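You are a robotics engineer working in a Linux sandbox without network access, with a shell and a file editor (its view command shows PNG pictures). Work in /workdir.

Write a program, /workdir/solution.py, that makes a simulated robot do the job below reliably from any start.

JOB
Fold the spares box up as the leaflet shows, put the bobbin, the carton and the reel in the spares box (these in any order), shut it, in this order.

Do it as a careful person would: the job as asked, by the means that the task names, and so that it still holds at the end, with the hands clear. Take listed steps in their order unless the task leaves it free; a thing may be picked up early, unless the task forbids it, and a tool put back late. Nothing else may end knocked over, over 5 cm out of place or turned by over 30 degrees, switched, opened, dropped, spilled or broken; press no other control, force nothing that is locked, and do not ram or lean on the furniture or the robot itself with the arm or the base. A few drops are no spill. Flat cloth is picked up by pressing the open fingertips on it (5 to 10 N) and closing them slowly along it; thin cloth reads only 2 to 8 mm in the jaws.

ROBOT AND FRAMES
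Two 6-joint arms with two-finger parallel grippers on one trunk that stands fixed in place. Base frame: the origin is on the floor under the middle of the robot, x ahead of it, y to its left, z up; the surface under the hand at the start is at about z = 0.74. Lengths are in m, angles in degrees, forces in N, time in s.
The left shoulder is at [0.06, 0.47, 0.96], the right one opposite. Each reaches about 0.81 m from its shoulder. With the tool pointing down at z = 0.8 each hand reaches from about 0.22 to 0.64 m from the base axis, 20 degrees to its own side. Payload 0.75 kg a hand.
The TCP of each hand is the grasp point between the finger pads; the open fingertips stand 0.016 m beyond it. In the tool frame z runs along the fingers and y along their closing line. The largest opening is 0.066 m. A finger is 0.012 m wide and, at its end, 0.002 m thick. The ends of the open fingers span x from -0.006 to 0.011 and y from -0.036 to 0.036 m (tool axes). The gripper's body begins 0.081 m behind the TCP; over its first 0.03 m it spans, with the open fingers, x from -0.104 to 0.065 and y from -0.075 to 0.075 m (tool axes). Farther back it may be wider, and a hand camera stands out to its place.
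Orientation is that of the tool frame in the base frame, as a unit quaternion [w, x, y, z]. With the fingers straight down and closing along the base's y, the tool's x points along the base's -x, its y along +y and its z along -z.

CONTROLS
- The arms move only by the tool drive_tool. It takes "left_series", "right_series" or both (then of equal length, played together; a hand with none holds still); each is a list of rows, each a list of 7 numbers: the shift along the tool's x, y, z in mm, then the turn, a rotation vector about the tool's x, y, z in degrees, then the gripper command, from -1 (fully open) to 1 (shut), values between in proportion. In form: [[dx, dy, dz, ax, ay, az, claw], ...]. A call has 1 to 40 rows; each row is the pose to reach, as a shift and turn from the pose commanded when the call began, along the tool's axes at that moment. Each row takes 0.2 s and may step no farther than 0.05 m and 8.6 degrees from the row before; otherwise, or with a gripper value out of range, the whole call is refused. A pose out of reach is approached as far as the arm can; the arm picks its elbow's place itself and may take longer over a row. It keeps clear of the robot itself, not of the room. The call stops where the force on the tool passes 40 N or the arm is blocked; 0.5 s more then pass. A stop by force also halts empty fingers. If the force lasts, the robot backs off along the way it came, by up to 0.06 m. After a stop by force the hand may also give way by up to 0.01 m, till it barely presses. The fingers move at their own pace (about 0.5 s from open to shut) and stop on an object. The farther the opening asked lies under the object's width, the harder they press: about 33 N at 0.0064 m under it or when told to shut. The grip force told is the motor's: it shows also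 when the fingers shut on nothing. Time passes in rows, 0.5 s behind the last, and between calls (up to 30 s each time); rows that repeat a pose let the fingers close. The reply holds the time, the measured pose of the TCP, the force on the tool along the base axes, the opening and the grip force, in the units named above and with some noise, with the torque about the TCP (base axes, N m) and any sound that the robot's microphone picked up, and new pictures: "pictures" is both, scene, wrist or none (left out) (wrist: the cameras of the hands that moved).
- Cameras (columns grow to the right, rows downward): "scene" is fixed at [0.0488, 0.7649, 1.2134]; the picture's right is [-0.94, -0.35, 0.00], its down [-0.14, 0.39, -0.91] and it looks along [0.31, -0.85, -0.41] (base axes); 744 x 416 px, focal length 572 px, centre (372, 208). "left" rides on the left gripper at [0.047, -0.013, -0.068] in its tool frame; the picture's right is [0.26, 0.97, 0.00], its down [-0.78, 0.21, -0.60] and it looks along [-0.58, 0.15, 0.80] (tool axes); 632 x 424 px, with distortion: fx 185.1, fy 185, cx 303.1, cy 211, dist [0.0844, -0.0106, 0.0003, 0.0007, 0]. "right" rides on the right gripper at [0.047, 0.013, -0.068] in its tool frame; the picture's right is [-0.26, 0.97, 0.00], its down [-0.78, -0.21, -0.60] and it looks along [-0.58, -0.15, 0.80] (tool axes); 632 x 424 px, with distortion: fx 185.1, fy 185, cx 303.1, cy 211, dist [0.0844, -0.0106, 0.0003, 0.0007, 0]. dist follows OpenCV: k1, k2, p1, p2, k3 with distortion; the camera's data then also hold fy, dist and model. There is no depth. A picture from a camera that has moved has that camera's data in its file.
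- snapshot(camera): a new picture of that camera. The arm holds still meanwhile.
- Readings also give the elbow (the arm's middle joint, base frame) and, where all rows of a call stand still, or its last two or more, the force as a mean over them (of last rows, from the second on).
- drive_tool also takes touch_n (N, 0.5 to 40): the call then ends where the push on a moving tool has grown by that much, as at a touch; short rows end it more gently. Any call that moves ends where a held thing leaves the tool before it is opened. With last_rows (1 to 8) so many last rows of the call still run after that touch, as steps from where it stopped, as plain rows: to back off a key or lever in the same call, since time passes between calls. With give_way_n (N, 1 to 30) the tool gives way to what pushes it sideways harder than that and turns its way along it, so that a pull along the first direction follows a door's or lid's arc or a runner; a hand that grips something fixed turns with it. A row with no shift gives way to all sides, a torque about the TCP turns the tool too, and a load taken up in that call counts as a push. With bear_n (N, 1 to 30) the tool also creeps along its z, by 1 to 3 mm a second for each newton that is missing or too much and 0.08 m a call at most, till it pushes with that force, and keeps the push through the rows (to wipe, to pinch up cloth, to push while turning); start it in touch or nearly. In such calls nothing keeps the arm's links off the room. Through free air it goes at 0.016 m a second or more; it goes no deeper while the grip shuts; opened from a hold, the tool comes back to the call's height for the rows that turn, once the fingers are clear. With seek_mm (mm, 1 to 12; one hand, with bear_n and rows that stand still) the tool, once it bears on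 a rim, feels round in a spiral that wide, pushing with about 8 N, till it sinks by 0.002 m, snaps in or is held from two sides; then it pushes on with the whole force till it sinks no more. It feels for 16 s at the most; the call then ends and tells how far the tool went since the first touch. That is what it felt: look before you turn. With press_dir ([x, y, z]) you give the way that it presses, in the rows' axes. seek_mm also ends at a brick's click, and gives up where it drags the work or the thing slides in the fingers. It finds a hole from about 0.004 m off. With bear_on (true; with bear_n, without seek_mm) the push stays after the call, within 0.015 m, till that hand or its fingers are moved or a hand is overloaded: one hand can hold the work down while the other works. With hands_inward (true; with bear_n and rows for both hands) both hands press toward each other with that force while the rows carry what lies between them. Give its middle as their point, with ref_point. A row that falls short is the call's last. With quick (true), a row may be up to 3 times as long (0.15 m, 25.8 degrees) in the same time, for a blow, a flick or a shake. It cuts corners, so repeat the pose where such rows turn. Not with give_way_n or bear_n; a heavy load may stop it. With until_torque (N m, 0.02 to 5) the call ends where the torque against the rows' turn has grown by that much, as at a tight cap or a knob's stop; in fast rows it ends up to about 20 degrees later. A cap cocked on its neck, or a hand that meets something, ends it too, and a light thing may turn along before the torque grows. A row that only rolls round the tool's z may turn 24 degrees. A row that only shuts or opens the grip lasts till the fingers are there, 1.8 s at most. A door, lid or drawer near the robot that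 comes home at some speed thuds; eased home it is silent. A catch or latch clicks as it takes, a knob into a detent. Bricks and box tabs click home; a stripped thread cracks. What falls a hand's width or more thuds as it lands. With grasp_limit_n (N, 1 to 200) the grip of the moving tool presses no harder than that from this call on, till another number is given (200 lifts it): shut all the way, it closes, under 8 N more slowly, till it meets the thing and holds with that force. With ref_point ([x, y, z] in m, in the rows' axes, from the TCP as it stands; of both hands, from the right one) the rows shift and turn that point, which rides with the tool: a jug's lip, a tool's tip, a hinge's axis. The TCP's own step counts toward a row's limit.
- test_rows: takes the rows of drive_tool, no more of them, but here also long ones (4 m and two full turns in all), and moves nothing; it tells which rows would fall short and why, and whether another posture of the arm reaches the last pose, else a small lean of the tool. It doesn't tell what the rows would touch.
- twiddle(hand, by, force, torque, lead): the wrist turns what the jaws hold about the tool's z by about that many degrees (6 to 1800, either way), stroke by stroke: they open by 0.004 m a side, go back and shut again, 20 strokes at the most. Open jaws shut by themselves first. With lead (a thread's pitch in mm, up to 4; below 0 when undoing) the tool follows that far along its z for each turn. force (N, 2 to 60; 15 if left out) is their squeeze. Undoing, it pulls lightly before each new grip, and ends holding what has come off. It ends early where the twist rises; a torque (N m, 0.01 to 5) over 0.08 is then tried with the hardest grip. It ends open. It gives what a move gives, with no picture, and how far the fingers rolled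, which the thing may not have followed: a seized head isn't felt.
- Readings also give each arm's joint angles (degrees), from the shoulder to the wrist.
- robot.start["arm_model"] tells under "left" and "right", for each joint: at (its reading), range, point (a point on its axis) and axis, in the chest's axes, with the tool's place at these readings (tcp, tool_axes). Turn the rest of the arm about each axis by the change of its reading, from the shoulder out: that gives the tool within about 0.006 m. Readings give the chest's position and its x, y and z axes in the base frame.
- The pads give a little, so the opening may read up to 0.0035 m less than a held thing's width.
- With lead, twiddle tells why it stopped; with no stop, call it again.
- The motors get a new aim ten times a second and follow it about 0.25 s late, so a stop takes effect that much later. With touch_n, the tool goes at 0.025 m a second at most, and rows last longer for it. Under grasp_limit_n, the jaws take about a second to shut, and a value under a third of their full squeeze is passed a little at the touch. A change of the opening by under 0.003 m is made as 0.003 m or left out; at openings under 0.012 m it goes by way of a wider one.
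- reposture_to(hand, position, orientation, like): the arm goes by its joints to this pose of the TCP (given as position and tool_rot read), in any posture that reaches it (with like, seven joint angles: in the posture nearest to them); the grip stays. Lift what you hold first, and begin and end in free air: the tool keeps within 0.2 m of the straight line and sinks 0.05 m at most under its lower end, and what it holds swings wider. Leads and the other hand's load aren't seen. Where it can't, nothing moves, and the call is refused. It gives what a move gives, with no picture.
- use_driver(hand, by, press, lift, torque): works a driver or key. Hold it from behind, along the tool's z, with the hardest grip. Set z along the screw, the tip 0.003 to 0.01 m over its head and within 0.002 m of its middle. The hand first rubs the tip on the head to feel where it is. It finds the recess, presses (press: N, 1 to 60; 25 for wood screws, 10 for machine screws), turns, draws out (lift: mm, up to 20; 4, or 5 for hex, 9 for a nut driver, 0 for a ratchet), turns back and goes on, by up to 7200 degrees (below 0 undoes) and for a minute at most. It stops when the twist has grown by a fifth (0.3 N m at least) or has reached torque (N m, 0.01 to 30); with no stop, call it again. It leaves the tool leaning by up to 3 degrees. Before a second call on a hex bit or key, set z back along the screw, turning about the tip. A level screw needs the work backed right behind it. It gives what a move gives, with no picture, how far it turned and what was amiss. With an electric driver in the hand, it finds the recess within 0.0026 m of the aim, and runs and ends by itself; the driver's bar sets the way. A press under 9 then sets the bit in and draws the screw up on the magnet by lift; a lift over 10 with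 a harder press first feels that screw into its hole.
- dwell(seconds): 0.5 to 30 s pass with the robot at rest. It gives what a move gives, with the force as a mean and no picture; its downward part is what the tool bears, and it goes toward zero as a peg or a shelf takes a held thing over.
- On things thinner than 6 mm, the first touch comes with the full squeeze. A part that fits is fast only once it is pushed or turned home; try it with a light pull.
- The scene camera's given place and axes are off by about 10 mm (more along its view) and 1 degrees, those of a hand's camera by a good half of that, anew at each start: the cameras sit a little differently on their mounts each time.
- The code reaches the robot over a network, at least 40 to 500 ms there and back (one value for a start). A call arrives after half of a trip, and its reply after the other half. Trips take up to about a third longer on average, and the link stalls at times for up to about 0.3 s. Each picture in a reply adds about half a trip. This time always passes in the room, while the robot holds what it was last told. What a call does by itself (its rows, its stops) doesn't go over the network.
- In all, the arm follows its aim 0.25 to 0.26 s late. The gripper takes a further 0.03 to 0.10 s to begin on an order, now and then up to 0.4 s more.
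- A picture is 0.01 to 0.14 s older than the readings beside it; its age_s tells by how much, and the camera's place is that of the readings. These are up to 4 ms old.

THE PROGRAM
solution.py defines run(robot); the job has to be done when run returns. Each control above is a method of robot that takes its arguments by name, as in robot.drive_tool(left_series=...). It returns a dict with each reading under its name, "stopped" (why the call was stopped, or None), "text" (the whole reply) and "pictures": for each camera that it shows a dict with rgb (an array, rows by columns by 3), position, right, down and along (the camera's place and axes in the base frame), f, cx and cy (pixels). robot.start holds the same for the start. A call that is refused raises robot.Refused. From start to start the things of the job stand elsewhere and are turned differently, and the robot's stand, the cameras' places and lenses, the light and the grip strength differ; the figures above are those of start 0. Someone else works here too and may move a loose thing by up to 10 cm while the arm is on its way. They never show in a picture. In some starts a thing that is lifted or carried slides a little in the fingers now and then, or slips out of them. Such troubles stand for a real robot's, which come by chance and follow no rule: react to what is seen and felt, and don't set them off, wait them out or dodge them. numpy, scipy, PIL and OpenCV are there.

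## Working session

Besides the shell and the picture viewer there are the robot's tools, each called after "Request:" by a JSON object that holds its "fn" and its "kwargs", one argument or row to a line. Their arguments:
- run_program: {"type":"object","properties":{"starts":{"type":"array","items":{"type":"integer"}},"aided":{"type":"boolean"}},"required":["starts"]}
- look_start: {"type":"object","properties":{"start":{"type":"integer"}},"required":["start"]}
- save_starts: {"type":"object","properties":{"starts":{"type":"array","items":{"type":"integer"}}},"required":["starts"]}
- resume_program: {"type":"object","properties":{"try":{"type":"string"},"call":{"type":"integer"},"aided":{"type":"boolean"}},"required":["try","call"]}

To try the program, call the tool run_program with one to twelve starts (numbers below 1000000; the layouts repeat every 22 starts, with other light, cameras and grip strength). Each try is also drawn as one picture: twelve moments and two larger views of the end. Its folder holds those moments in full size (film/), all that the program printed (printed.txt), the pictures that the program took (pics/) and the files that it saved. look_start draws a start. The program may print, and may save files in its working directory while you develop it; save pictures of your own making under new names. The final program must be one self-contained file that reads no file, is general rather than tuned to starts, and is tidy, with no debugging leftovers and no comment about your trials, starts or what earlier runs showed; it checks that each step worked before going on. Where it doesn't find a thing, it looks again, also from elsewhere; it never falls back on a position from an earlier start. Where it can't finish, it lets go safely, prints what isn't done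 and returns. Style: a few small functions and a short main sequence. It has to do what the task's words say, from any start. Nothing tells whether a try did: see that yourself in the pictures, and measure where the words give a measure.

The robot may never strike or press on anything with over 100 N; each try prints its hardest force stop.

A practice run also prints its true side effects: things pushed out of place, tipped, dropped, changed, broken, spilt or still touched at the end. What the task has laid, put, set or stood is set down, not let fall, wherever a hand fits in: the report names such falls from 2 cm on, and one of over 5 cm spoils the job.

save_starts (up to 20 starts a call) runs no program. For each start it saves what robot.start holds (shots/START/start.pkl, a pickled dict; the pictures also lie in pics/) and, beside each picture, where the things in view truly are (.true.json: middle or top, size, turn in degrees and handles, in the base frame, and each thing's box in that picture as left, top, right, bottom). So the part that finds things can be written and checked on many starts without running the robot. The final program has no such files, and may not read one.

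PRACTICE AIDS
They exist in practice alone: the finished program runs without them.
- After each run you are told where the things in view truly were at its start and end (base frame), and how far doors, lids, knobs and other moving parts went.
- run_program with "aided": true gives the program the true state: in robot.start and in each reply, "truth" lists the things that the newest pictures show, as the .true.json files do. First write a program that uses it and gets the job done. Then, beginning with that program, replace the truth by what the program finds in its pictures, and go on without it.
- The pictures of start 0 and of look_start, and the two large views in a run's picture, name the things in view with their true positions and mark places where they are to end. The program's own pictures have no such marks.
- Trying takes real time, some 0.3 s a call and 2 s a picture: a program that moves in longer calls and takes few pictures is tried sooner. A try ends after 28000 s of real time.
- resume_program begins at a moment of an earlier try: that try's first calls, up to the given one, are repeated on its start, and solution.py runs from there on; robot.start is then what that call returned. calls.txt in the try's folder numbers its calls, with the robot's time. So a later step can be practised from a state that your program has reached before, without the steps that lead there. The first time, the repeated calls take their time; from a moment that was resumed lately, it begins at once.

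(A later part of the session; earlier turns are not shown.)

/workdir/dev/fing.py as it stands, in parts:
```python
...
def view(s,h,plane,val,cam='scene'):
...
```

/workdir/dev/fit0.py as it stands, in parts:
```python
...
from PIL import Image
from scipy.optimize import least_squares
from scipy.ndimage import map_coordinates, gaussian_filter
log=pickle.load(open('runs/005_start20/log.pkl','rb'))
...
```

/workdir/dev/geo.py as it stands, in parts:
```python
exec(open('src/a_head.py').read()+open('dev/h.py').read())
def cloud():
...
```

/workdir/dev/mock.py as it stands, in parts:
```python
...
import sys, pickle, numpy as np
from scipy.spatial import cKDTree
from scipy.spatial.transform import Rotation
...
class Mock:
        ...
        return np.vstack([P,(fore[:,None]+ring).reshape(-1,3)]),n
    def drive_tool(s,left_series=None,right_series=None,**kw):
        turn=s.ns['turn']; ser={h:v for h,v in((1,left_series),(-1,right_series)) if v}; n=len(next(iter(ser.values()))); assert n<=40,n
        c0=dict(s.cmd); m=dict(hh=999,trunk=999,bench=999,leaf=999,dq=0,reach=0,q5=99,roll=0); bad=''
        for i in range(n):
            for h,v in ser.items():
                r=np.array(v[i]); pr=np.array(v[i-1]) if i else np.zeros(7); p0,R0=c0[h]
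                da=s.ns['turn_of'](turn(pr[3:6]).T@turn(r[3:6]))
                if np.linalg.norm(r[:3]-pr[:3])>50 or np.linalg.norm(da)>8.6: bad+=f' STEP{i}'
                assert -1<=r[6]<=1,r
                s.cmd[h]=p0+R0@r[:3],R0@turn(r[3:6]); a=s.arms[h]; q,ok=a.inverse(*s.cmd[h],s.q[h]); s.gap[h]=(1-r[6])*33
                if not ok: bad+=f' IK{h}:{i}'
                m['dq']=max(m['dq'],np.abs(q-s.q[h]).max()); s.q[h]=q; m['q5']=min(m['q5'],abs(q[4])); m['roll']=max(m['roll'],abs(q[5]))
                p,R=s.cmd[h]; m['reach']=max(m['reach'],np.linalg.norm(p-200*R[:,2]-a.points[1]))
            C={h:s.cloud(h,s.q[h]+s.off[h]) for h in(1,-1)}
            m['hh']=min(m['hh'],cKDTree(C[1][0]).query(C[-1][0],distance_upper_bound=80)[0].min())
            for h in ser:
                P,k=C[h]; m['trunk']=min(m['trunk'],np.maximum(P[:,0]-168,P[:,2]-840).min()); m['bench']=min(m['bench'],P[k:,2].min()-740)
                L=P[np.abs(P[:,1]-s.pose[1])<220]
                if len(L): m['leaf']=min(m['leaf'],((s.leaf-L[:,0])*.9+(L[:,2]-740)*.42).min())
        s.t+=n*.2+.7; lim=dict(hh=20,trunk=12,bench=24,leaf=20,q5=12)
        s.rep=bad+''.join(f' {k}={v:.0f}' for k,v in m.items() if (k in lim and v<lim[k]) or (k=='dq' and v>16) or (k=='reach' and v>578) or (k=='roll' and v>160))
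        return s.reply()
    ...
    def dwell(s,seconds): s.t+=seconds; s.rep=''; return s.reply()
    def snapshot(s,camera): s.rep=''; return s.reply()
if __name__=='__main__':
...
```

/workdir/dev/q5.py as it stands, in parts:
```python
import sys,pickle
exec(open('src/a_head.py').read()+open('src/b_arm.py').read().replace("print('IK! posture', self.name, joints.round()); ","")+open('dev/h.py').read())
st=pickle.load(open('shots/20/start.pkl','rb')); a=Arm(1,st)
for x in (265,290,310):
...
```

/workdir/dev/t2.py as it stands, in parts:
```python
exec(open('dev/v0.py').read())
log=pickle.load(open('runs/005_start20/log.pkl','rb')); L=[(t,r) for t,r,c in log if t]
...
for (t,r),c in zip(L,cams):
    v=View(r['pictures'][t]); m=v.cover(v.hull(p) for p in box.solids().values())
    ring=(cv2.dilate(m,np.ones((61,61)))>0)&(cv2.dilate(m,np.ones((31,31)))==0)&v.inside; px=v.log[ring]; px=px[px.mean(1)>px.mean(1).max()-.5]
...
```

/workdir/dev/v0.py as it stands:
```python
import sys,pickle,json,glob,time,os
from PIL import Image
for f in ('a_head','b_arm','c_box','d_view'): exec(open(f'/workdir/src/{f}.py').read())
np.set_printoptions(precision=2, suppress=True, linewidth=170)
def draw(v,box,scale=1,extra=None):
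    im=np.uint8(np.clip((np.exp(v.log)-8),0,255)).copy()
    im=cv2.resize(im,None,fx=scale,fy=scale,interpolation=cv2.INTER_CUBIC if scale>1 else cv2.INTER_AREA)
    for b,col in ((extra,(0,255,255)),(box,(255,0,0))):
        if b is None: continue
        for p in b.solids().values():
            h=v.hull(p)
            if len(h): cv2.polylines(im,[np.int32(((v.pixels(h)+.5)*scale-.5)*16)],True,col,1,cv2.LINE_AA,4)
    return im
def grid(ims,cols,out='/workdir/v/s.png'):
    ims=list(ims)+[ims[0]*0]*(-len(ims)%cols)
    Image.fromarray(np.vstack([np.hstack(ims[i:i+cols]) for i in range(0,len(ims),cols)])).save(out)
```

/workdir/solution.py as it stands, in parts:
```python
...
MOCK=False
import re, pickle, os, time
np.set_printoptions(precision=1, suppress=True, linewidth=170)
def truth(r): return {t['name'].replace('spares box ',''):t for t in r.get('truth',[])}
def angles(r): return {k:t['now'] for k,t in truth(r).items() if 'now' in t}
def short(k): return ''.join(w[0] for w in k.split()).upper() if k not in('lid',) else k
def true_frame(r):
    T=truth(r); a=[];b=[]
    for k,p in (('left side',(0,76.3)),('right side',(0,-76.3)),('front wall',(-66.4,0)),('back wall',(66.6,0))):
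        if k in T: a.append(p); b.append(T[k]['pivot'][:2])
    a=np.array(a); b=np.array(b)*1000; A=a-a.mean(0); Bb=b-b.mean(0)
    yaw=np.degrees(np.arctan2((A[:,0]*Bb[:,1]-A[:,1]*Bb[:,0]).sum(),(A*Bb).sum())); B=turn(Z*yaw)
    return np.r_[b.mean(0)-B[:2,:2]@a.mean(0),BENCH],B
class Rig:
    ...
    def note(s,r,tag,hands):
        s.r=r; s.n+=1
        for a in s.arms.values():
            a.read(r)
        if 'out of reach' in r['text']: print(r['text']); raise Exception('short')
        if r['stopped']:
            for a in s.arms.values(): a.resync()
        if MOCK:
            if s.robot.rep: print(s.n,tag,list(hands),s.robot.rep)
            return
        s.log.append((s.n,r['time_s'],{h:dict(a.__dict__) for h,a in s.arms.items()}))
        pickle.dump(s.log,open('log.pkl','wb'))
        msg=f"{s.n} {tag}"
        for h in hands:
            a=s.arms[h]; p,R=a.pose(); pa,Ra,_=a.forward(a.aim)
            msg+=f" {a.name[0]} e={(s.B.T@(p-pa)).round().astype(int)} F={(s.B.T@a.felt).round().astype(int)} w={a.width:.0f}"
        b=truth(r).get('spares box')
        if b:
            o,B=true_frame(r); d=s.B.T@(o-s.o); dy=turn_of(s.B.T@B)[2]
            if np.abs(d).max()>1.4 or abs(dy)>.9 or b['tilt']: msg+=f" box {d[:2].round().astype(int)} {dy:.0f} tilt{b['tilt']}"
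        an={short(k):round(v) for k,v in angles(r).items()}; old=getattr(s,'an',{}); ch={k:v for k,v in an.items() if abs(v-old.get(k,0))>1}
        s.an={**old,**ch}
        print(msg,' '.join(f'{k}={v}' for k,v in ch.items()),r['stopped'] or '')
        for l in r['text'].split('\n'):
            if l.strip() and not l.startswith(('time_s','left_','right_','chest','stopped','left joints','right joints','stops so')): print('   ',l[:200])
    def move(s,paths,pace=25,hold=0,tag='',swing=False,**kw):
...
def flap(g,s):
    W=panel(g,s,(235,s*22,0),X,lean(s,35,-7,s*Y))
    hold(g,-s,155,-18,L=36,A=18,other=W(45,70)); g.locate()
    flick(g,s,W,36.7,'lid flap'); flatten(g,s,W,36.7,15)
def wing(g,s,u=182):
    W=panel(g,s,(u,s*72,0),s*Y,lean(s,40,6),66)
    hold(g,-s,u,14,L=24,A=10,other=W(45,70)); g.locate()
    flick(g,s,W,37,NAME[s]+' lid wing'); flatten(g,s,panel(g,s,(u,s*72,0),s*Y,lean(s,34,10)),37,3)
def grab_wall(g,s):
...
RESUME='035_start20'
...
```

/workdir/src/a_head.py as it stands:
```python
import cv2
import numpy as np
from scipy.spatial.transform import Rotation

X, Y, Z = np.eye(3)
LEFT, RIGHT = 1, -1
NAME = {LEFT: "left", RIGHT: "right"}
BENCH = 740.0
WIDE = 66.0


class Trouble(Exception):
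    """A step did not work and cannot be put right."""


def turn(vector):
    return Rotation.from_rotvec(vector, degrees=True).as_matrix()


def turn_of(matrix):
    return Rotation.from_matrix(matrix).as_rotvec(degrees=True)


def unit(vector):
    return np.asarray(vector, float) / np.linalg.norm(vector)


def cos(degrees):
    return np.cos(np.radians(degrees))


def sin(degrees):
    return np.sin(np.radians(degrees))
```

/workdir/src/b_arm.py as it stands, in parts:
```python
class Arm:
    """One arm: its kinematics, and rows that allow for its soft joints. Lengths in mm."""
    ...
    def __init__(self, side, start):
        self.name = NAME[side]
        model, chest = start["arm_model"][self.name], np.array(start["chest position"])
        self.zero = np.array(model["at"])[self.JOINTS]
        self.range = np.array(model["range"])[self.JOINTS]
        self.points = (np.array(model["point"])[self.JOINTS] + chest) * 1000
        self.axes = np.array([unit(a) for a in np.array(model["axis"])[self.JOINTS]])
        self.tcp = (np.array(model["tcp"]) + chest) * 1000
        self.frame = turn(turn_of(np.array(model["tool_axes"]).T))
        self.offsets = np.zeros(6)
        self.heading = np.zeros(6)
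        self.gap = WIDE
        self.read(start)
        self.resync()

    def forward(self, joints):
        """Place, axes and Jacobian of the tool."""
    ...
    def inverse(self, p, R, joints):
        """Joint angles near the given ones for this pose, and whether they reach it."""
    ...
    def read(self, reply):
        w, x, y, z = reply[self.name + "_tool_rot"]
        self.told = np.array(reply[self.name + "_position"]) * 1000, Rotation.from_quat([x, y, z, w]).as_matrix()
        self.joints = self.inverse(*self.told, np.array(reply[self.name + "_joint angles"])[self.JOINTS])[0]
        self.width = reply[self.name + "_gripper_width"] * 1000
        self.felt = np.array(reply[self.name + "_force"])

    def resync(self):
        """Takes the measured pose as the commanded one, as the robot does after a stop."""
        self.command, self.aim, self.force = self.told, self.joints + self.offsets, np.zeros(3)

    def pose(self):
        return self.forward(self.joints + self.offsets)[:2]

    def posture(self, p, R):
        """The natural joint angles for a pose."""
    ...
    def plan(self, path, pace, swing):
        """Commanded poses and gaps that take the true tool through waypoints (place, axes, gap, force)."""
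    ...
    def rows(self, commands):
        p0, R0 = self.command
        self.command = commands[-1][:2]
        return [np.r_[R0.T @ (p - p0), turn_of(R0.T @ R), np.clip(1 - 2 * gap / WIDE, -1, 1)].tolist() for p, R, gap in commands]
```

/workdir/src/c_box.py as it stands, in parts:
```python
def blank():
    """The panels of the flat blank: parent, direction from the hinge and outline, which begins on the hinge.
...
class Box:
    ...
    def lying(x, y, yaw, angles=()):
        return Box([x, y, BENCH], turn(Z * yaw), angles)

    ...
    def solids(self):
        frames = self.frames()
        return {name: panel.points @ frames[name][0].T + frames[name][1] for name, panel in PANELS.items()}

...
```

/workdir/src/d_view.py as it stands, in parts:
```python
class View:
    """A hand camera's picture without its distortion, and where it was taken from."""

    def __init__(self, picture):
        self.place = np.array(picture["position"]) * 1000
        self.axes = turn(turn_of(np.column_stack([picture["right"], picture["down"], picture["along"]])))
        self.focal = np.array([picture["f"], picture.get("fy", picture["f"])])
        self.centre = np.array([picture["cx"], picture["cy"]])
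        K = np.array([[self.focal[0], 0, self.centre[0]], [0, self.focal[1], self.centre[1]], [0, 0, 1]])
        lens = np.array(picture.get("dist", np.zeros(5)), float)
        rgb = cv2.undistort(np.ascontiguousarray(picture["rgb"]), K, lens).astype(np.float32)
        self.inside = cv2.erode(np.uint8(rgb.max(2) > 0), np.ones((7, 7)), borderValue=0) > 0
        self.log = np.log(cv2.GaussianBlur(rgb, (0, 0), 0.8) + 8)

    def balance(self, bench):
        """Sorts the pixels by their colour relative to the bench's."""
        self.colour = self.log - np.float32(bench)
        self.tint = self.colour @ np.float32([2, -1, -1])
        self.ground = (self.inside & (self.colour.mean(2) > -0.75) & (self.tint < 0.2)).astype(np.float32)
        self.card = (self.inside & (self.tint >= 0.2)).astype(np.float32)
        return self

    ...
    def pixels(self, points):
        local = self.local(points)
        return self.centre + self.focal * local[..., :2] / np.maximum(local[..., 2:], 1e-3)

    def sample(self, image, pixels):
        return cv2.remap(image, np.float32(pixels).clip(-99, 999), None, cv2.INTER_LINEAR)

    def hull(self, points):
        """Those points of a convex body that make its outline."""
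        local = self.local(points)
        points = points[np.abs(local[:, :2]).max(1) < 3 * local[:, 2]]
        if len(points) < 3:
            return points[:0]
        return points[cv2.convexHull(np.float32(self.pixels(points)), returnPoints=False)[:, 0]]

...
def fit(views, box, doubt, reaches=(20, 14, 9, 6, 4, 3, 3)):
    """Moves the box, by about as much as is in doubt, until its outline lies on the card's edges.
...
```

```bash
cd /workdir && cat > dev/t3.py <<'E'
exec(open('dev/v0.py').read())
s0=pickle.load(open('shots/20/start.pkl','rb'))
def lean(side,inward,ahead=0,camera=-X):
    z=turn(Y*-ahead)@np.array([0,-side*sin(inward),-cos(inward)])
    x=unit(camera-z*(camera@z))
    return np.column_stack([x,np.cross(z,x),z])
s=RIGHT; A=Arm(s,s0); v=View(s0['pictures']['right']); p,R=A.told; cp=R.T@(v.place-p); cR=R.T@v.axes
W=[]
for r in ('020','024','035','037'):
    for n,t,arms in pickle.load(open(f'runs/{r}_start20/log.pkl','rb')):
        q=arms[s]['aim']
        if A.forward(q)[0][2]<810: W.append(q)
W=np.unique(np.round(W),axis=0); JW=[]
for q in W:
    p,R,J=A.forward(q); JW.append(np.c_[np.radians(J[:3]+np.cross(J[3:].T,16*R[:,2]).T),np.zeros((3,6))])
JW=np.array(JW); print(len(W))
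import itertools
C=[]
for u,vv,z,L,Ah,c in itertools.product((-30,60),(80,130),(90,170),(0,20,40),(-15,10,32),(-1,0,1)):
    R=lean(s,L,Ah,{-1:-X,0:s*Y,1:X}[c]); p=np.array([330+u,s*vv,740+z])
    sys.stdout=open(os.devnull,'w'); q=A.posture(p,R); sys.stdout=sys.__stdout__
    if not A.inverse(p,R,q)[1] or abs(q[4])<25 or np.linalg.norm(p-200*R[:,2]-A.points[1])>540: continue
    # outline points in the free upper part of the picture
    v.place,v.axes=p+R@cp,R@cR; P=np.vstack(list(Box.lying(330,0,0).solids().values())); P=P[(np.abs(P[:,1])>105)|(P[:,0]>595)|(P[:,0]<172)]
    px=v.pixels(P); vis=((px[:,0]>45)&(px[:,0]<570)&(px[:,1]>20)&(px[:,1]<175)).mean()
    if vis<.45: continue
    J=A.forward(q)[2]; Jc=np.zeros((6,12)); Jc[:3,:6]=np.radians(J[:3]+np.cross(J[3:].T,R@cp).T); Jc[3:,:6]=J[3:]; Jc[:3,6:9]=R; Jc[3:,9:]=R
    Jc/=np.repeat([.6,.18],3)[:,None]; C.append(((u,vv,z,L,Ah,c,round(vis,2)),np.c_[Jc,-np.r_[np.eye(3)[:,:2]/.6,np.zeros((3,2))],np.r_[-np.radians(np.cross(Z,v.place-[330,0,740]))/.6,0,0,-1/.18]]))
print(len(C)); P0=np.diag(1/np.r_[[1.5]*6,[4]*3,[.6]*3,3,3,1]**2)
def score(S):
    cov=np.linalg.inv(P0+sum(C[i][1].T@C[i][1] for i in S)); J=np.concatenate([JW,np.broadcast_to(np.c_[-np.eye(3)[:,:2],np.zeros(3)],(len(W),3,3))],2)
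    return np.sqrt(np.einsum('nij,jk,nik->i',J,cov,J)/len(W))
for n in (3,4,5,6,8):
    S=list(range(n))
    for it in range(3):
        for k in range(n): S[k]=min(range(len(C)),key=lambda i:np.linalg.norm(score(S[:k]+[i]+S[k+1:])))
    print(n,score(S),[C[i][0] for i in S])
E
python3 dev/t3.py
```

```text
62
21
3 [0.77 0.89 0.93] [(-30, 80, 170, 0, 10, 0, np.float64(0.47)), (60, 130, 90, 40, -15, 0, np.float64(0.52)), (-30, 80, 170, 20, -15, -1, np.float64(0.53))]
4 [0.62 0.77 0.77] [(60, 130, 90, 40, -15, 0, np.float64(0.52)), (-30, 80, 170, 40, -15, -1, np.float64(0.5)), (-30, 80, 170, 20, -15, 1, np.float64(0.47)), (-30, 80, 170, 0, 10, 0, np.float64(0.47))]
5 [0.57 0.72 0.68] [(60, 130, 90, 40, -15, 0, np.float64(0.52)), (-30, 80, 170, 0, 10, 0, np.float64(0.47)), (-30, 80, 170, 20, -15, 1, np.float64(0.47)), (-30, 80, 170, 0, 10, 0, np.float64(0.47)), (-30, 80, 170, 40, -15, -1, np.float64(0.5))]
6 [0.55 0.7  0.61] [(-30, 80, 170, 0, 10, 0, np.float64(0.47)), (60, 130, 90, 40, -15, 0, np.float64(0.52)), (-30, 80, 170, 20, -15, 1, np.float64(0.47)), (-30, 80, 170, 0, 10, 0, np.float64(0.47)), (-30, 80, 170, 40, -15, -1, np.float64(0.5)), (60, 130, 90, 40, 10, 0, np.float64(0.46))]
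8 [0.5  0.66 0.54] [(-30, 80, 170, 0, 10, 0, np.float64(0.47)), (60, 130, 90, 40, -15, 0, np.float64(0.52)), (-30, 80, 170, 20, -15, 1, np.float64(0.47)), (-30, 80, 170, 0, 10, 0, np.float64(0.47)), (-30, 80, 170, 40, -15, -1, np.float64(0.5)), (60, 130, 90, 40, -15, 0, np.float64(0.52)), (-30, 80, 170, 20, -15, 1, np.float64(0.47)), (-30, 80, 170, 0, 10, 0, np.float64(0.47))]
```

```bash
cd /workdir && python3 - <<'E'
s=open('src/d_view.py').read()
s=s.replace('''    def hull(self, points):''','''    def plan(self, image, height=0):
        """An image of this view as a map of the bench."""
        return self.sample(image, self.pixels(MAP + Z * height))

    def bench_colour(self):
        """The colour of the bright pixels in front of the robot that are less brown than the card."""
        near = (np.abs(MAP[..., 0] - 400) < 170) & (np.abs(MAP[..., 1]) < 260)
        colours = self.plan(self.log)[near & (self.plan(np.float32(self.inside)) > 0.99)]
        light = colours.mean(1)
        colours = colours[light > np.percentile(light, 95) - 0.4]
        tint = colours @ [2, -1, -1]
        return np.median(colours[np.abs(tint - np.percentile(tint, 25)) < 0.12], axis=0)

    def hull(self, points):''')
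s='''CELL = 4.0
MAP = np.stack(np.meshgrid(np.arange(60, 840, CELL), np.arange(-460, 460, CELL), [BENCH], indexing="ij"), -1)[:, :, 0]


'''+s+'''

def peak(scores):
    """The best place on a map of the bench, and its score."""
    index = np.unravel_index(scores.argmax(), scores.shape)
    return MAP[index], scores[index]


def search(views, box, yaws):
    """Where on the bench, turned by one of these angles, the box covers the most card."""
    card = sum(view.plan(view.card - view.ground) for view in views)
    found = []
    for yaw in yaws:
        shape = np.zeros((161, 161), np.float32)
        for points in Box.lying(0, 0, yaw, box.angles).solids().values():
            cv2.fillConvexPoly(shape, cv2.convexHull(np.int32(points[:, 1::-1] / CELL + 80.5)), 1)
        place, score = peak(cv2.filter2D(card, -1, shape, borderType=cv2.BORDER_CONSTANT))
        found.append((score, *place[:2], yaw))
    return Box.lying(*max(found)[1:], box.angles)
'''
open('src/d_view.py','w').write(s)
E
cat > dev/t4.py <<'E'
exec(open('dev/v0.py').read())
ims=[]
for k in range(40):
    r=pickle.load(open(f'shots/{k}/start.pkl','rb')); V=[View(r['pictures'][c]) for c in ('left','right')]
    T={t['name']:t for f in glob.glob(f'shots/{k}/pics/*.true.json') for t in json.load(open(f))['things']}; b=T['spares box']
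    for v in V: v.balance(v.bench_colour())
    t0=time.time(); f=search(V,Box.lying(0,0,0),range(-60,61,5)); dt=time.time()-t0
    print(k,f.place[:2]-np.array(b['centre'][:2])*1000,round(f.yaw-b['yaw']-90),round(dt,2),[np.median(v.plan(v.tint)[v.plan(v.card)>.9]).round(2) for v in V])
    ims+=[cv2.resize(np.uint8(np.dstack([v.card*255,v.ground*200,v.card*0])),None,fx=.25,fy=.25,interpolation=cv2.INTER_AREA) for v in V]
grid(ims,10)
E
python3 dev/t4.py
```

```text
0 [-15.   2.] 5 0.12 [np.float32(0.34), np.float32(0.35)]
1 [ 24. -14.] -1 0.12 [np.float32(0.33), np.float32(0.33)]
2 [8. 3.] -1 0.11 [np.float32(0.36), np.float32(0.36)]
3 [-1. -3.] 3 0.11 [np.float32(0.35), np.float32(0.35)]
4 [15. -4.] -1 0.11 [np.float32(0.34), np.float32(0.35)]
5 [-1.  0.] 5 0.11 [np.float32(0.34), np.float32(0.36)]
6 [-4.  0.] -1 0.11 [np.float32(0.34), np.float32(0.35)]
7 [-12.  -2.] 1 0.11 [np.float32(0.35), np.float32(0.35)]
8 [-10. -16.] 3 0.1 [np.float32(0.33), np.float32(0.35)]
9 [ 8. -3.] 0 0.1 [np.float32(0.34), np.float32(0.34)]
10 [17. 21.] 1 0.11 [np.float32(0.35), np.float32(0.36)]
11 [-2. -6.] 1 0.1 [np.float32(0.35), np.float32(0.36)]
12 [-211.  121.] -46 0.1 [np.float32(0.36), np.float32(0.34)]
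13 [-23.   0.] 6 0.1 [np.float32(0.35), np.float32(0.35)]
14 [-3. -4.] -2 0.11 [np.float32(0.28), np.float32(0.34)]
15 [-3. -8.] 0 0.11 [np.float32(0.34), np.float32(0.34)]
16 [ -7. -13.] 1 0.11 [np.float32(0.32), np.float32(0.33)]
17 [-9. -8.] 0 0.1 [np.float32(0.34), np.float32(0.34)]
18 [-12. -18.] 3 0.11 [np.float32(0.36), np.float32(0.35)]
19 [-6. 23.] -1 0.11 [np.float32(0.34), np.float32(0.35)]
20 [-7. 10.] -4 0.11 [np.float32(0.34), np.float32(0.34)]
21 [19. -3.] -3 0.11 [np.float32(0.32), np.float32(0.32)]
22 [-19.  22.] 0 0.11 [np.float32(0.34), np.float32(0.34)]
23 [ 16. -10.] -1 0.12 [np.float32(0.34), np.float32(0.34)]
24 [ 0. 19.] -6 0.11 [np.float32(0.34), np.float32(0.34)]
25 [ 7. -7.] 3 0.11 [np.float32(0.32), np.float32(0.32)]
26 [15.  0.] -6 0.12 [np.float32(0.35), np.float32(0.35)]
27 [ 3. 12.] 0 0.12 [np.float32(0.33), np.float32(0.34)]
28 [4. 8.] -1 0.12 [np.float32(0.34), np.float32(0.34)]
29 [-12.   2.] 1 0.11 [np.float32(0.34), np.float32(0.35)]
30 [ -6. -12.] 3 0.09 [np.float32(0.33), np.float32(0.33)]
31 [12. -2.] 0 0.1 [np.float32(0.34), np.float32(0.35)]
32 [5. 5.] 1 0.14 [np.float32(0.34), np.float32(0.35)]
33 [-18.   6.] 1 0.11 [np.float32(0.34), np.float32(0.35)]
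34 [-135.   13.] 14 0.13 [np.float32(0.22), np.float32(0.35)]
35 [-27.  24.] 1 0.12 [np.float32(0.35), np.float32(0.35)]
36 [ 9. -4.] -2 0.11 [np.float32(0.35), np.float32(0.35)]
37 [-3.  0.] -5 0.12 [np.float32(0.36), np.float32(0.35)]
38 [  5. -13.] 1 0.11 [np.float32(0.34), np.float32(0.35)]
39 [-13. -16.] 5 0.11 [np.float32(0.34), np.float32(0.35)]
```

View /workdir/v/s.png

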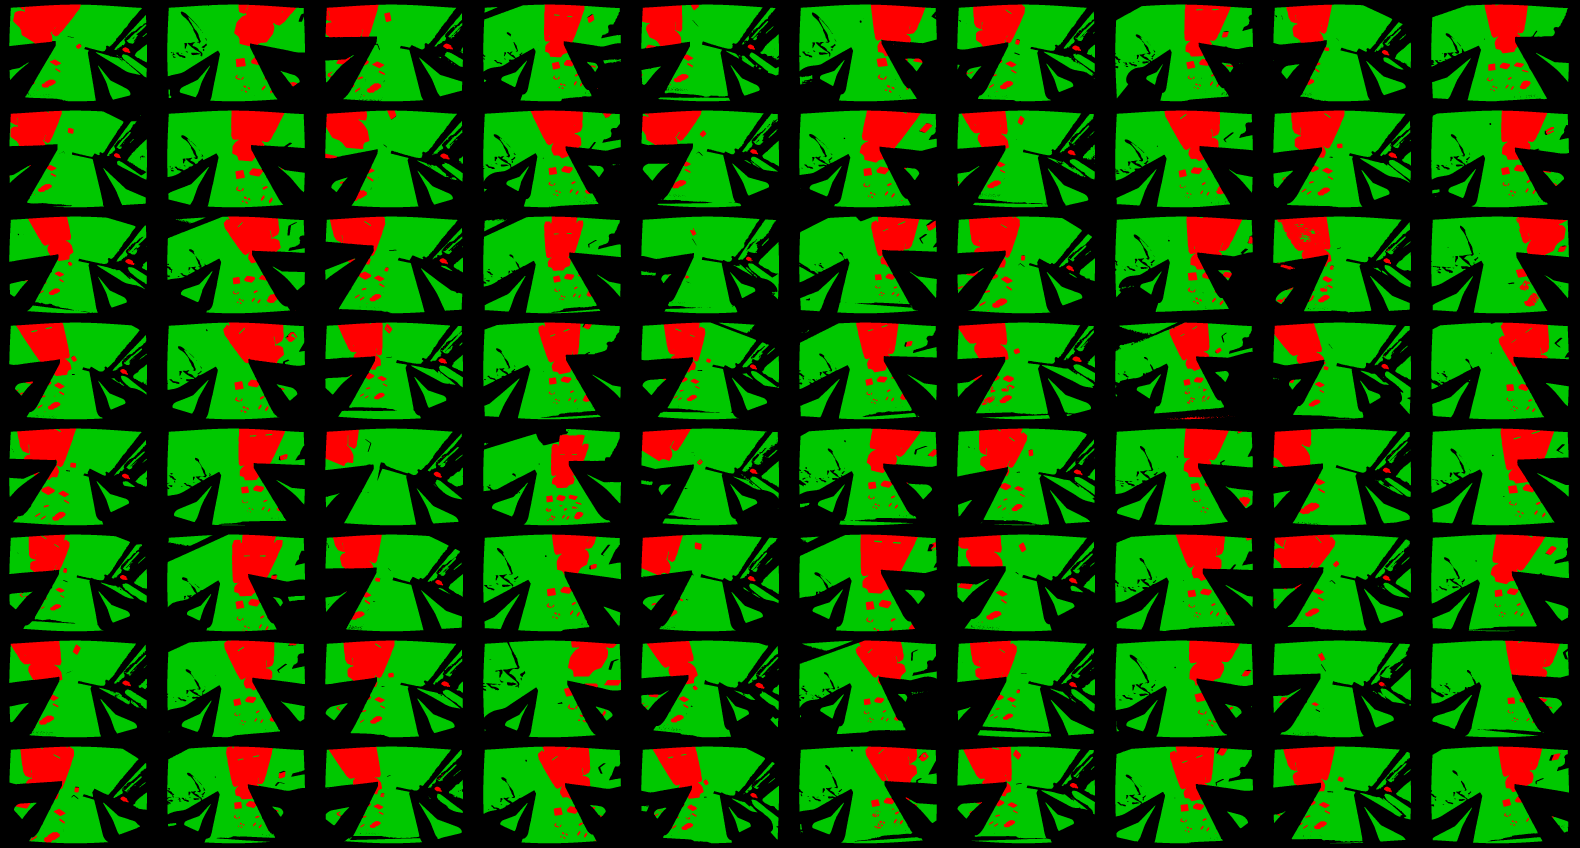

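```bash
cd /workdir && python3 - <<'E'
s=open('src/d_view.py').read()
s=s.replace('self.tint < 0.2','self.tint < 0.175').replace('self.tint >= 0.2','self.tint >= 0.175')
s=s.replace('''    def __init__(self, picture):
        self.place = np.array(picture["position"]) * 1000
        self.axes = turn(turn_of(np.column_stack([picture["right"], picture["down"], picture["along"]])))
''','''    def __init__(self, picture, arm):
        self.arm, self.joints = arm, arm.joints
        self.told = (np.array(picture["position"]) * 1000,
                     turn(turn_of(np.column_stack([picture["right"], picture["down"], picture["along"]]))))
        self.place, self.axes = self.stand(arm.offsets, arm.mount)
''').replace('''    def balance(self, bench):''','''    def stand(self, offsets, mount):
        """The camera's true place and axes, if the joints and the camera's mount are off by this much."""
        (p0, R0, _), (p1, R1, _) = self.arm.forward(self.joints), self.arm.forward(self.joints + offsets)
        return p1 + R1 @ (R0.T @ (self.told[0] - p0) + mount[:3]), R1 @ turn(mount[3:]) @ R0.T @ self.told[1]

    def balance(self, bench):''')
s+='''

def calibrate(views, box):
    """Finds the arms' joint offsets, the cameras' mounts and the blank's place from views of the flat blank.

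    Gives the blank, and whether the views agree on it.
    """
    arms = list(dict.fromkeys(view.arm for view in views))
    spread = np.repeat([2.0, 4.0, 0.6], [6, 3, 3])
    errors = np.r_[box.place[:2], box.yaw, np.zeros(12 * len(arms))]

    def misses(errors):
        box, each = Box.lying(*errors[:3]), errors[3:].reshape(-1, 12)
        out = [(each / spread).ravel()]
        for view, seen, weight in sights:
            place, axes = view.stand(*np.split(each[arms.index(view.arm)], 2))
            D = view.axes @ axes.T
            out.append(weight @ np.r_[view.place + D @ (box.place - place) - seen.place, turn_of(D @ box.axes @ seen.axes.T)])
        return np.concatenate(out)

    for reaches in ((36, 30, 24, 18, 12, 8, 5, 3), (16, 10, 6, 4, 3), (6, 4, 3, 3)):
        sights = []
        for view in views:
            seen, count, known = fit([view], box, np.r_[20, 20, 20, 4, 4, 4, np.zeros(len(HINGES))], reaches)
            if count > 40:
                scatter = np.linalg.inv(known[:6, :6] + 1e-4 * np.eye(6)) + np.diag(np.repeat([0.5, 0.15], 3) ** 2)
                sights.append((view, seen, np.linalg.cholesky(np.linalg.inv(scatter)).T))
        solution = least_squares(misses, errors, loss="cauchy", f_scale=3, max_nfev=12)
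        errors, box = solution.x, Box.lying(*solution.x[:3])
        for arm, own in zip(arms, errors[3:].reshape(-1, 12)):
            arm.correct(own[:6], own[6:])
        for view in views:
            view.place, view.axes = view.stand(view.arm.offsets, view.arm.mount)
    agree = np.abs(solution.fun[12 * len(arms):]).reshape(-1, 6).max(1, initial=0) < 4
    return box, all(sum(ok for (view, _, _), ok in zip(sights, agree) if view.arm is arm) >= 4 for arm in arms)
'''
open('src/d_view.py','w').write(s)
s=open('src/b_arm.py').read()
s=s.replace("self.offsets = np.zeros(6)\n","self.offsets, self.mount = np.zeros(6), np.zeros(6)\n").replace('''    def pose(self):''','''    def correct(self, offsets, mount):
        self.aim, self.offsets, self.mount = self.aim + offsets - self.offsets, offsets, mount

    def pose(self):''')
open('src/b_arm.py','w').write(s)
s=open('src/a_head.py').read()
s=s.replace("import cv2\n","import re\n\nimport cv2\n").replace("from scipy.spatial","from scipy.optimize import least_squares\nfrom scipy.spatial")
open('src/a_head.py','w').write(s)
E
cat > src/e_rig.py <<'E'
def lean(side, inward, ahead=0, camera=-X):
    """Tool axes with the fingers leaning toward the box's middle and ahead, and the camera on the given side."""
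    z = turn(Y * -ahead) @ [0, -side * sin(inward), -cos(inward)]
    x = unit(camera - z * (camera @ z))
    return np.column_stack([x, np.cross(z, x), z])


class Rig:
    """The robot's two arms and cameras, and what is known of the box."""

    def __init__(self, robot):
        self.robot = robot
        self.arms = {side: Arm(side, robot.start) for side in NAME}
        self.box = Box.lying(330, 0, 0)
        self.bench = {}
        self.heard = ""

    def at(self, tip, R, gap, finger=0, force=(0, 0, 0)):
        """A waypoint for a fingertip (finger 1 or -1) or the point between both, given in the box's frame."""
        R = self.box.axes @ R
        return self.box.place + self.box.axes @ tip - R @ [0, finger * gap / 2, 16], R, gap, self.box.axes @ force

    def note(self, reply):
        self.heard += " ".join(re.findall("heard.*", reply["text"]))
        for arm in self.arms.values():
            arm.read(reply)

    def move(self, paths, pace=25, hold=0, swing=False):
        """Takes one hand or both through waypoints, at so many mm a row."""
        plans = {side: self.arms[side].plan(path, pace, swing) for side, path in paths.items()}
        count = max(map(len, plans.values())) + hold
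        plans = {side: plan + plan[-1:] * (count - len(plan)) for side, plan in plans.items()}
        done = 0
        while done < count:
            reply = self.robot.drive_tool(**{NAME[side] + "_series": self.arms[side].rows(plan[done:done + 40])
                                             for side, plan in plans.items()})
            self.note(reply)
            why = reply["stopped"]
            if why and "held thing" in why:
                for arm in self.arms.values():
                    arm.command = arm.told
                done += int(re.search(r"row (\d+)", why).group(1))
            elif why or "out of reach" in reply["text"]:
                for arm in self.arms.values():
                    arm.resync()
                raise Trouble(why or "a pose is out of reach")
            else:
                done += 40

    def wait(self, seconds):
        self.note(self.robot.dwell(seconds=seconds))

    def fly(self, goals, height=70, hold=0):
        """Lifts the fingertips to this height, then swings the arms to their goals."""
        lifts = {}
        for side in goals:
            arm = self.arms[side]
            p, R, _ = arm.forward(arm.aim)
            rise = BENCH + height - p[2] - 16 * R[2, 2] + abs(R[2, 1]) * arm.gap / 2
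            if rise > 3:
                lifts[side] = [(p + Z * rise, R, arm.gap, np.zeros(3))]
        if lifts:
            self.move(lifts, pace=30)
        self.move({side: [goal] for side, goal in goals.items()}, swing=True, hold=hold)

    def views(self, sides=NAME):
        views = [View(self.robot.snapshot(camera=NAME[side])["pictures"][NAME[side]], self.arms[side]) for side in sides]
        for side, view in zip(sides, views):
            if side not in self.bench:
                self.bench[side] = view.bench_colour()
            view.balance(self.bench[side])
        return views


def survey(rig):
    """Looks at the flat blank from all round, to find it and to calibrate the arms. Gives the views."""
    def look_from(u, v, z, inward, ahead, toward):
        rig.fly({s: rig.at((u, s * v, z), lean(s, inward, ahead, toward * [1, s, 1]), WIDE) for s in NAME}, hold=1)
        return rig.views()

    for _ in range(3):
        rig.box = Box.lying(330, 0, 0)
        views = look_from(30, 140, 200, 10, 0, -X)
        box = search(views, rig.box, range(-60, 61, 5))
        rig.box = Box.lying(np.clip(box.place[0], 300, 340), np.clip(box.place[1], -40, 40), 0)
        for pose in ((20, 105, 150, 35, -12, -X), (70, 120, 150, 15, 28, -X), (50, 130, 95, 38, -10, Y),
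                     (-10, 150, 160, 0, 10, Y), (10, 110, 160, 20, -15, X)):
            views += look_from(*pose)
        rig.box, agree = calibrate(views, box)
        if agree:
            return views
    raise Trouble("the flat box was not found")
E
cat > dev/d.py <<'E'
# ---- development wrappers (never part of the final program)
import pickle, sys, time, copy
MOCK=False; RESUME=None
np.set_printoptions(precision=1, suppress=True, linewidth=170)
def truth(r): return {t['name'].replace('spares box ','').replace('lid wing','wing').replace('lid flap','flap'):t for t in r.get('truth',[])}
def t_angles(r): return {k:t['now'] for k,t in truth(r).items() if 'now' in t}
def short(k): return ''.join(w[0] for w in k.split()).upper() if k not in('lid','flap') else k
def t_box(r):
    T=truth(r); a=[];b=[]
    for k,p in (('left side',(0,76.3)),('right side',(0,-76.3)),('front wall',(-66.4,0)),('back wall',(66.6,0))):
        if k in T: a.append(p); b.append(T[k]['pivot'][:2])
    if len(a)<2: return None
    a=np.array(a); b=np.array(b)*1000; A=a-a.mean(0); Bb=b-b.mean(0)
    yaw=np.degrees(np.arctan2((A[:,0]*Bb[:,1]-A[:,1]*Bb[:,0]).sum(),(A*Bb).sum())); B=turn(Z*yaw)
    return Box.lying(*(b.mean(0)-B[:2,:2]@a.mean(0)),yaw,t_angles(r))
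class Spy:
    def __init__(s,robot): s.robot=robot; s.start=robot.start; s.Refused=robot.Refused; s.n=0; s.r=robot.start; s.shots=[]; s.an={}; s.rig=None
    def call(s,f,**k):
        r=getattr(s.robot,f)(**k); s.n+=1
        if f!='snapshot': s.r=r; s.k=k
        elif not MOCK:
            h=LEFT if k['camera']=='left' else RIGHT
            s.shots.append(dict(n=s.n,side=h,pic={a:b for a,b in r['pictures'][k['camera']].items() if a!='rgb'},joints=s.rig.arms[h].joints,gap=s.rig.arms[h].gap,truth=r.get('truth',[])+s.r.get('truth',[]),tag=where(),box=s.rig.box.__dict__.copy(),cal=(s.rig.arms[h].offsets,s.rig.arms[h].mount),bench=s.rig.bench.get(h)))
            pickle.dump(s.shots,open('shots.pkl','wb'))
        return r
    def drive_tool(s,**k): return s.call('drive_tool',**k)
    def dwell(s,**k): return s.call('dwell',**k)
    def snapshot(s,**k): return s.call('snapshot',**k)
def where():
    f=sys._getframe(1); out=[]
    while f:
        n=f.f_code.co_name
        if n=='run': break
        if n not in('call','snapshot','views','note','_note','move','wait','<listcomp>','<lambda>','attempt','where','drive_tool'): out.append(n+(f':{f.f_lineno}' if not out or out[-1].startswith(('fly','look')) else ''))
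        f=f.f_back
    return '<'.join(o.split(':')[0] if o.startswith('fly') else o for o in out[:2])
_old_note=Rig.note
def _note(g,r):
    _old_note(g,r); s=g.robot
    hands=[h for h in NAME if NAME[h]+'_series' in s.k]
    if MOCK:
        if s.robot.rep: print(s.n,where(),hands,s.robot.rep)
        return
    msg=f"{s.n} t{r['time_s']:.0f} {where()}"
    for h in hands:
        a=g.arms[h]; msg+=f" {a.name[0]} e={(g.box.axes.T@(a.pose()[0]-a.forward(a.aim)[0])).round().astype(int)} F={(g.box.axes.T@a.felt).round().astype(int)} w={a.width:.0f}"
    b=t_box(r)
    if b and 'spares box' in truth(r):
        d=g.box.axes.T@(b.place-g.box.place); dy=b.yaw-g.box.yaw; tilt=truth(r)['spares box']['tilt']
        if np.abs(d).max()>1.4 or abs(dy)>.9 or tilt: msg+=f" box {d[:2].round().astype(int)} {dy:.0f}"+(f" tilt{tilt}" if tilt else '')
    an={short(k):round(v) for k,v in t_angles(r).items()}; an.update({k:tuple(int(round(c*1000)) for c in t['centre'])+(round(t['yaw']),t['tilt']) for k,t in truth(r).items() if k in('bobbin','carton','reel')})
    ch={k:v for k,v in an.items() if np.abs(np.subtract(v,s.an.get(k,0))).max()>(2 if np.ndim(v) else 1)}; s.an.update(ch)
    print(msg,' '.join(f'{k}={v}' for k,v in ch.items()),r['stopped'] or '')
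    for l in r['text'].split('\n'):
        if l.strip() and not l.startswith(('time_s','left_','right_','chest','stopped','left joints','right joints','stops so')): print('   ',l[:200])
Rig.note=_note
_old_init=Rig.__init__
def _init(g,robot):
    s=Spy(robot); _old_init(g,s); s.rig=g
    if not MOCK: pickle.dump({k:v for k,v in robot.start.items() if k!='pictures'},open('start.pkl','wb'))
Rig.__init__=_init
E
cat > dev/f1.py <<'E'
def run(robot):
    g=Rig(robot); t0=time.process_time()
    views=survey(g); b=t_box(g.robot.r)
    print('cpu',time.process_time()-t0,'box',g.box.place,round(g.box.yaw,2),'true',b and b.place,b and round(b.yaw,2))
    for a in g.arms.values(): print(a.name,a.offsets.round(2).tolist(),a.mount.round(2).tolist())
    if MOCK: return
    T={}
    for sh in g.robot.shots: T.update(truth(sh))
    g.box=Box.lying(0,0,0)
    for pair in (('bobbin','reel'),('carton',)):
        goals={}
        for n in pair:
            c=np.array(T[n]['centre'])*1000; s=RIGHT if n=='reel' else LEFT
            goals[s]=g.at((c[0],c[1],60),lean(s,0,15 if c[0]>480 else 0),WIDE)
        g.fly(goals,hold=1); g.views(list(goals))
E
cat > b <<'E'
#!/bin/bash
cd /workdir; python3 - "$@" <<'P'
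import sys,glob,ast
fs=sorted(glob.glob('src/*.py'))+sys.argv[1:]
s='\n\n\n'.join(open(f).read().strip('\n') for f in fs)+'\n'; ast.parse(s); open('solution.py','w').write(s)
P
E
chmod +x b; ./b dev/d.py dev/f1.py
cat > dev/m2.py <<'E'
import sys; sys.path.insert(0,'/workdir/dev')
from mock import *
import json,glob
def layout(k):
    T={t['name']:t for f in glob.glob(f'/workdir/shots/{k}/pics/*.true.json') for t in json.load(open(f))['things']}
    return T
def load(k,leaf=610):
    ns={'__name__':'sol'}; exec(open('/workdir/solution.py').read(),ns); ns['MOCK']=True; A=ns['Arm']; A.STIFFNESS=1e15; A.LAG=0; A.SAG=0
    T=layout(k); b=T['spares box']; pose=(b['centre'][0]*1000,b['centre'][1]*1000,b['yaw']+90)
    m=Mock(ns,k,pose,leaf); return ns,m,T
if __name__=='__main__':
    for k in eval(sys.argv[1]):
        ns,m,T=load(k); print('==',k,np.round(m.pose)); Box=ns['Box']
        ns['Rig'].views=lambda g,sides=0:[]; ns['search']=lambda *a:Box.lying(*m.pose); ns['calibrate']=lambda *a:(Box.lying(*m.pose),True)
        ns['run'](m); print('time',round(m.t))
E
python3 dev/m2.py "[0,4,10,12,15,19]"
```

```text
== 0 [295.  66. -30.]
cpu 0.78472158 box [295.  66. 740.] -30.0 true None None
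left [0.0, 0.0, 0.0, 0.0, 0.0, 0.0] [0.0, 0.0, 0.0, 0.0, 0.0, 0.0]
right [0.0, 0.0, 0.0, 0.0, 0.0, 0.0] [0.0, 0.0, 0.0, 0.0, 0.0, 0.0]
time 16
== 4 [265. -68.  -4.]
cpu 0.855272298 box [265. -68. 740.] -4.0 true None None
left [0.0, 0.0, 0.0, 0.0, 0.0, 0.0] [0.0, 0.0, 0.0, 0.0, 0.0, 0.0]
right [0.0, 0.0, 0.0, 0.0, 0.0, 0.0] [0.0, 0.0, 0.0, 0.0, 0.0, 0.0]
time 16
== 10 [263.  95.  24.]
cpu 1.0098931970000002 box [263.  95. 740.] 24.0 true None None
left [0.0, 0.0, 0.0, 0.0, 0.0, 0.0] [0.0, 0.0, 0.0, 0.0, 0.0, 0.0]
right [0.0, 0.0, 0.0, 0.0, 0.0, 0.0] [0.0, 0.0, 0.0, 0.0, 0.0, 0.0]
time 17
== 12 [367. 123.   6.]
cpu 1.0318253350000002 box [367. 123. 740.] 6.0 true None None
left [0.0, 0.0, 0.0, 0.0, 0.0, 0.0] [0.0, 0.0, 0.0, 0.0, 0.0, 0.0]
right [0.0, 0.0, 0.0, 0.0, 0.0, 0.0] [0.0, 0.0, 0.0, 0.0, 0.0, 0.0]
time 17
== 15 [371. -88.  25.]
cpu 1.0207799050000004 box [371. -88. 740.] 25.0 true None None
left [0.0, 0.0, 0.0, 0.0, 0.0, 0.0] [0.0, 0.0, 0.0, 0.0, 0.0, 0.0]
right [0.0, 0.0, 0.0, 0.0, 0.0, 0.0] [0.0, 0.0, 0.0, 0.0, 0.0, 0.0]
time 16
== 19 [382.  25.  21.]
cpu 1.0421029019999999 box [382.  25. 740.] 21.0 true None None
left [0.0, 0.0, 0.0, 0.0, 0.0, 0.0] [0.0, 0.0, 0.0, 0.0, 0.0, 0.0]
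right [0.0, 0.0, 0.0, 0.0, 0.0, 0.0] [0.0, 0.0, 0.0, 0.0, 0.0, 0.0]
time 16
```

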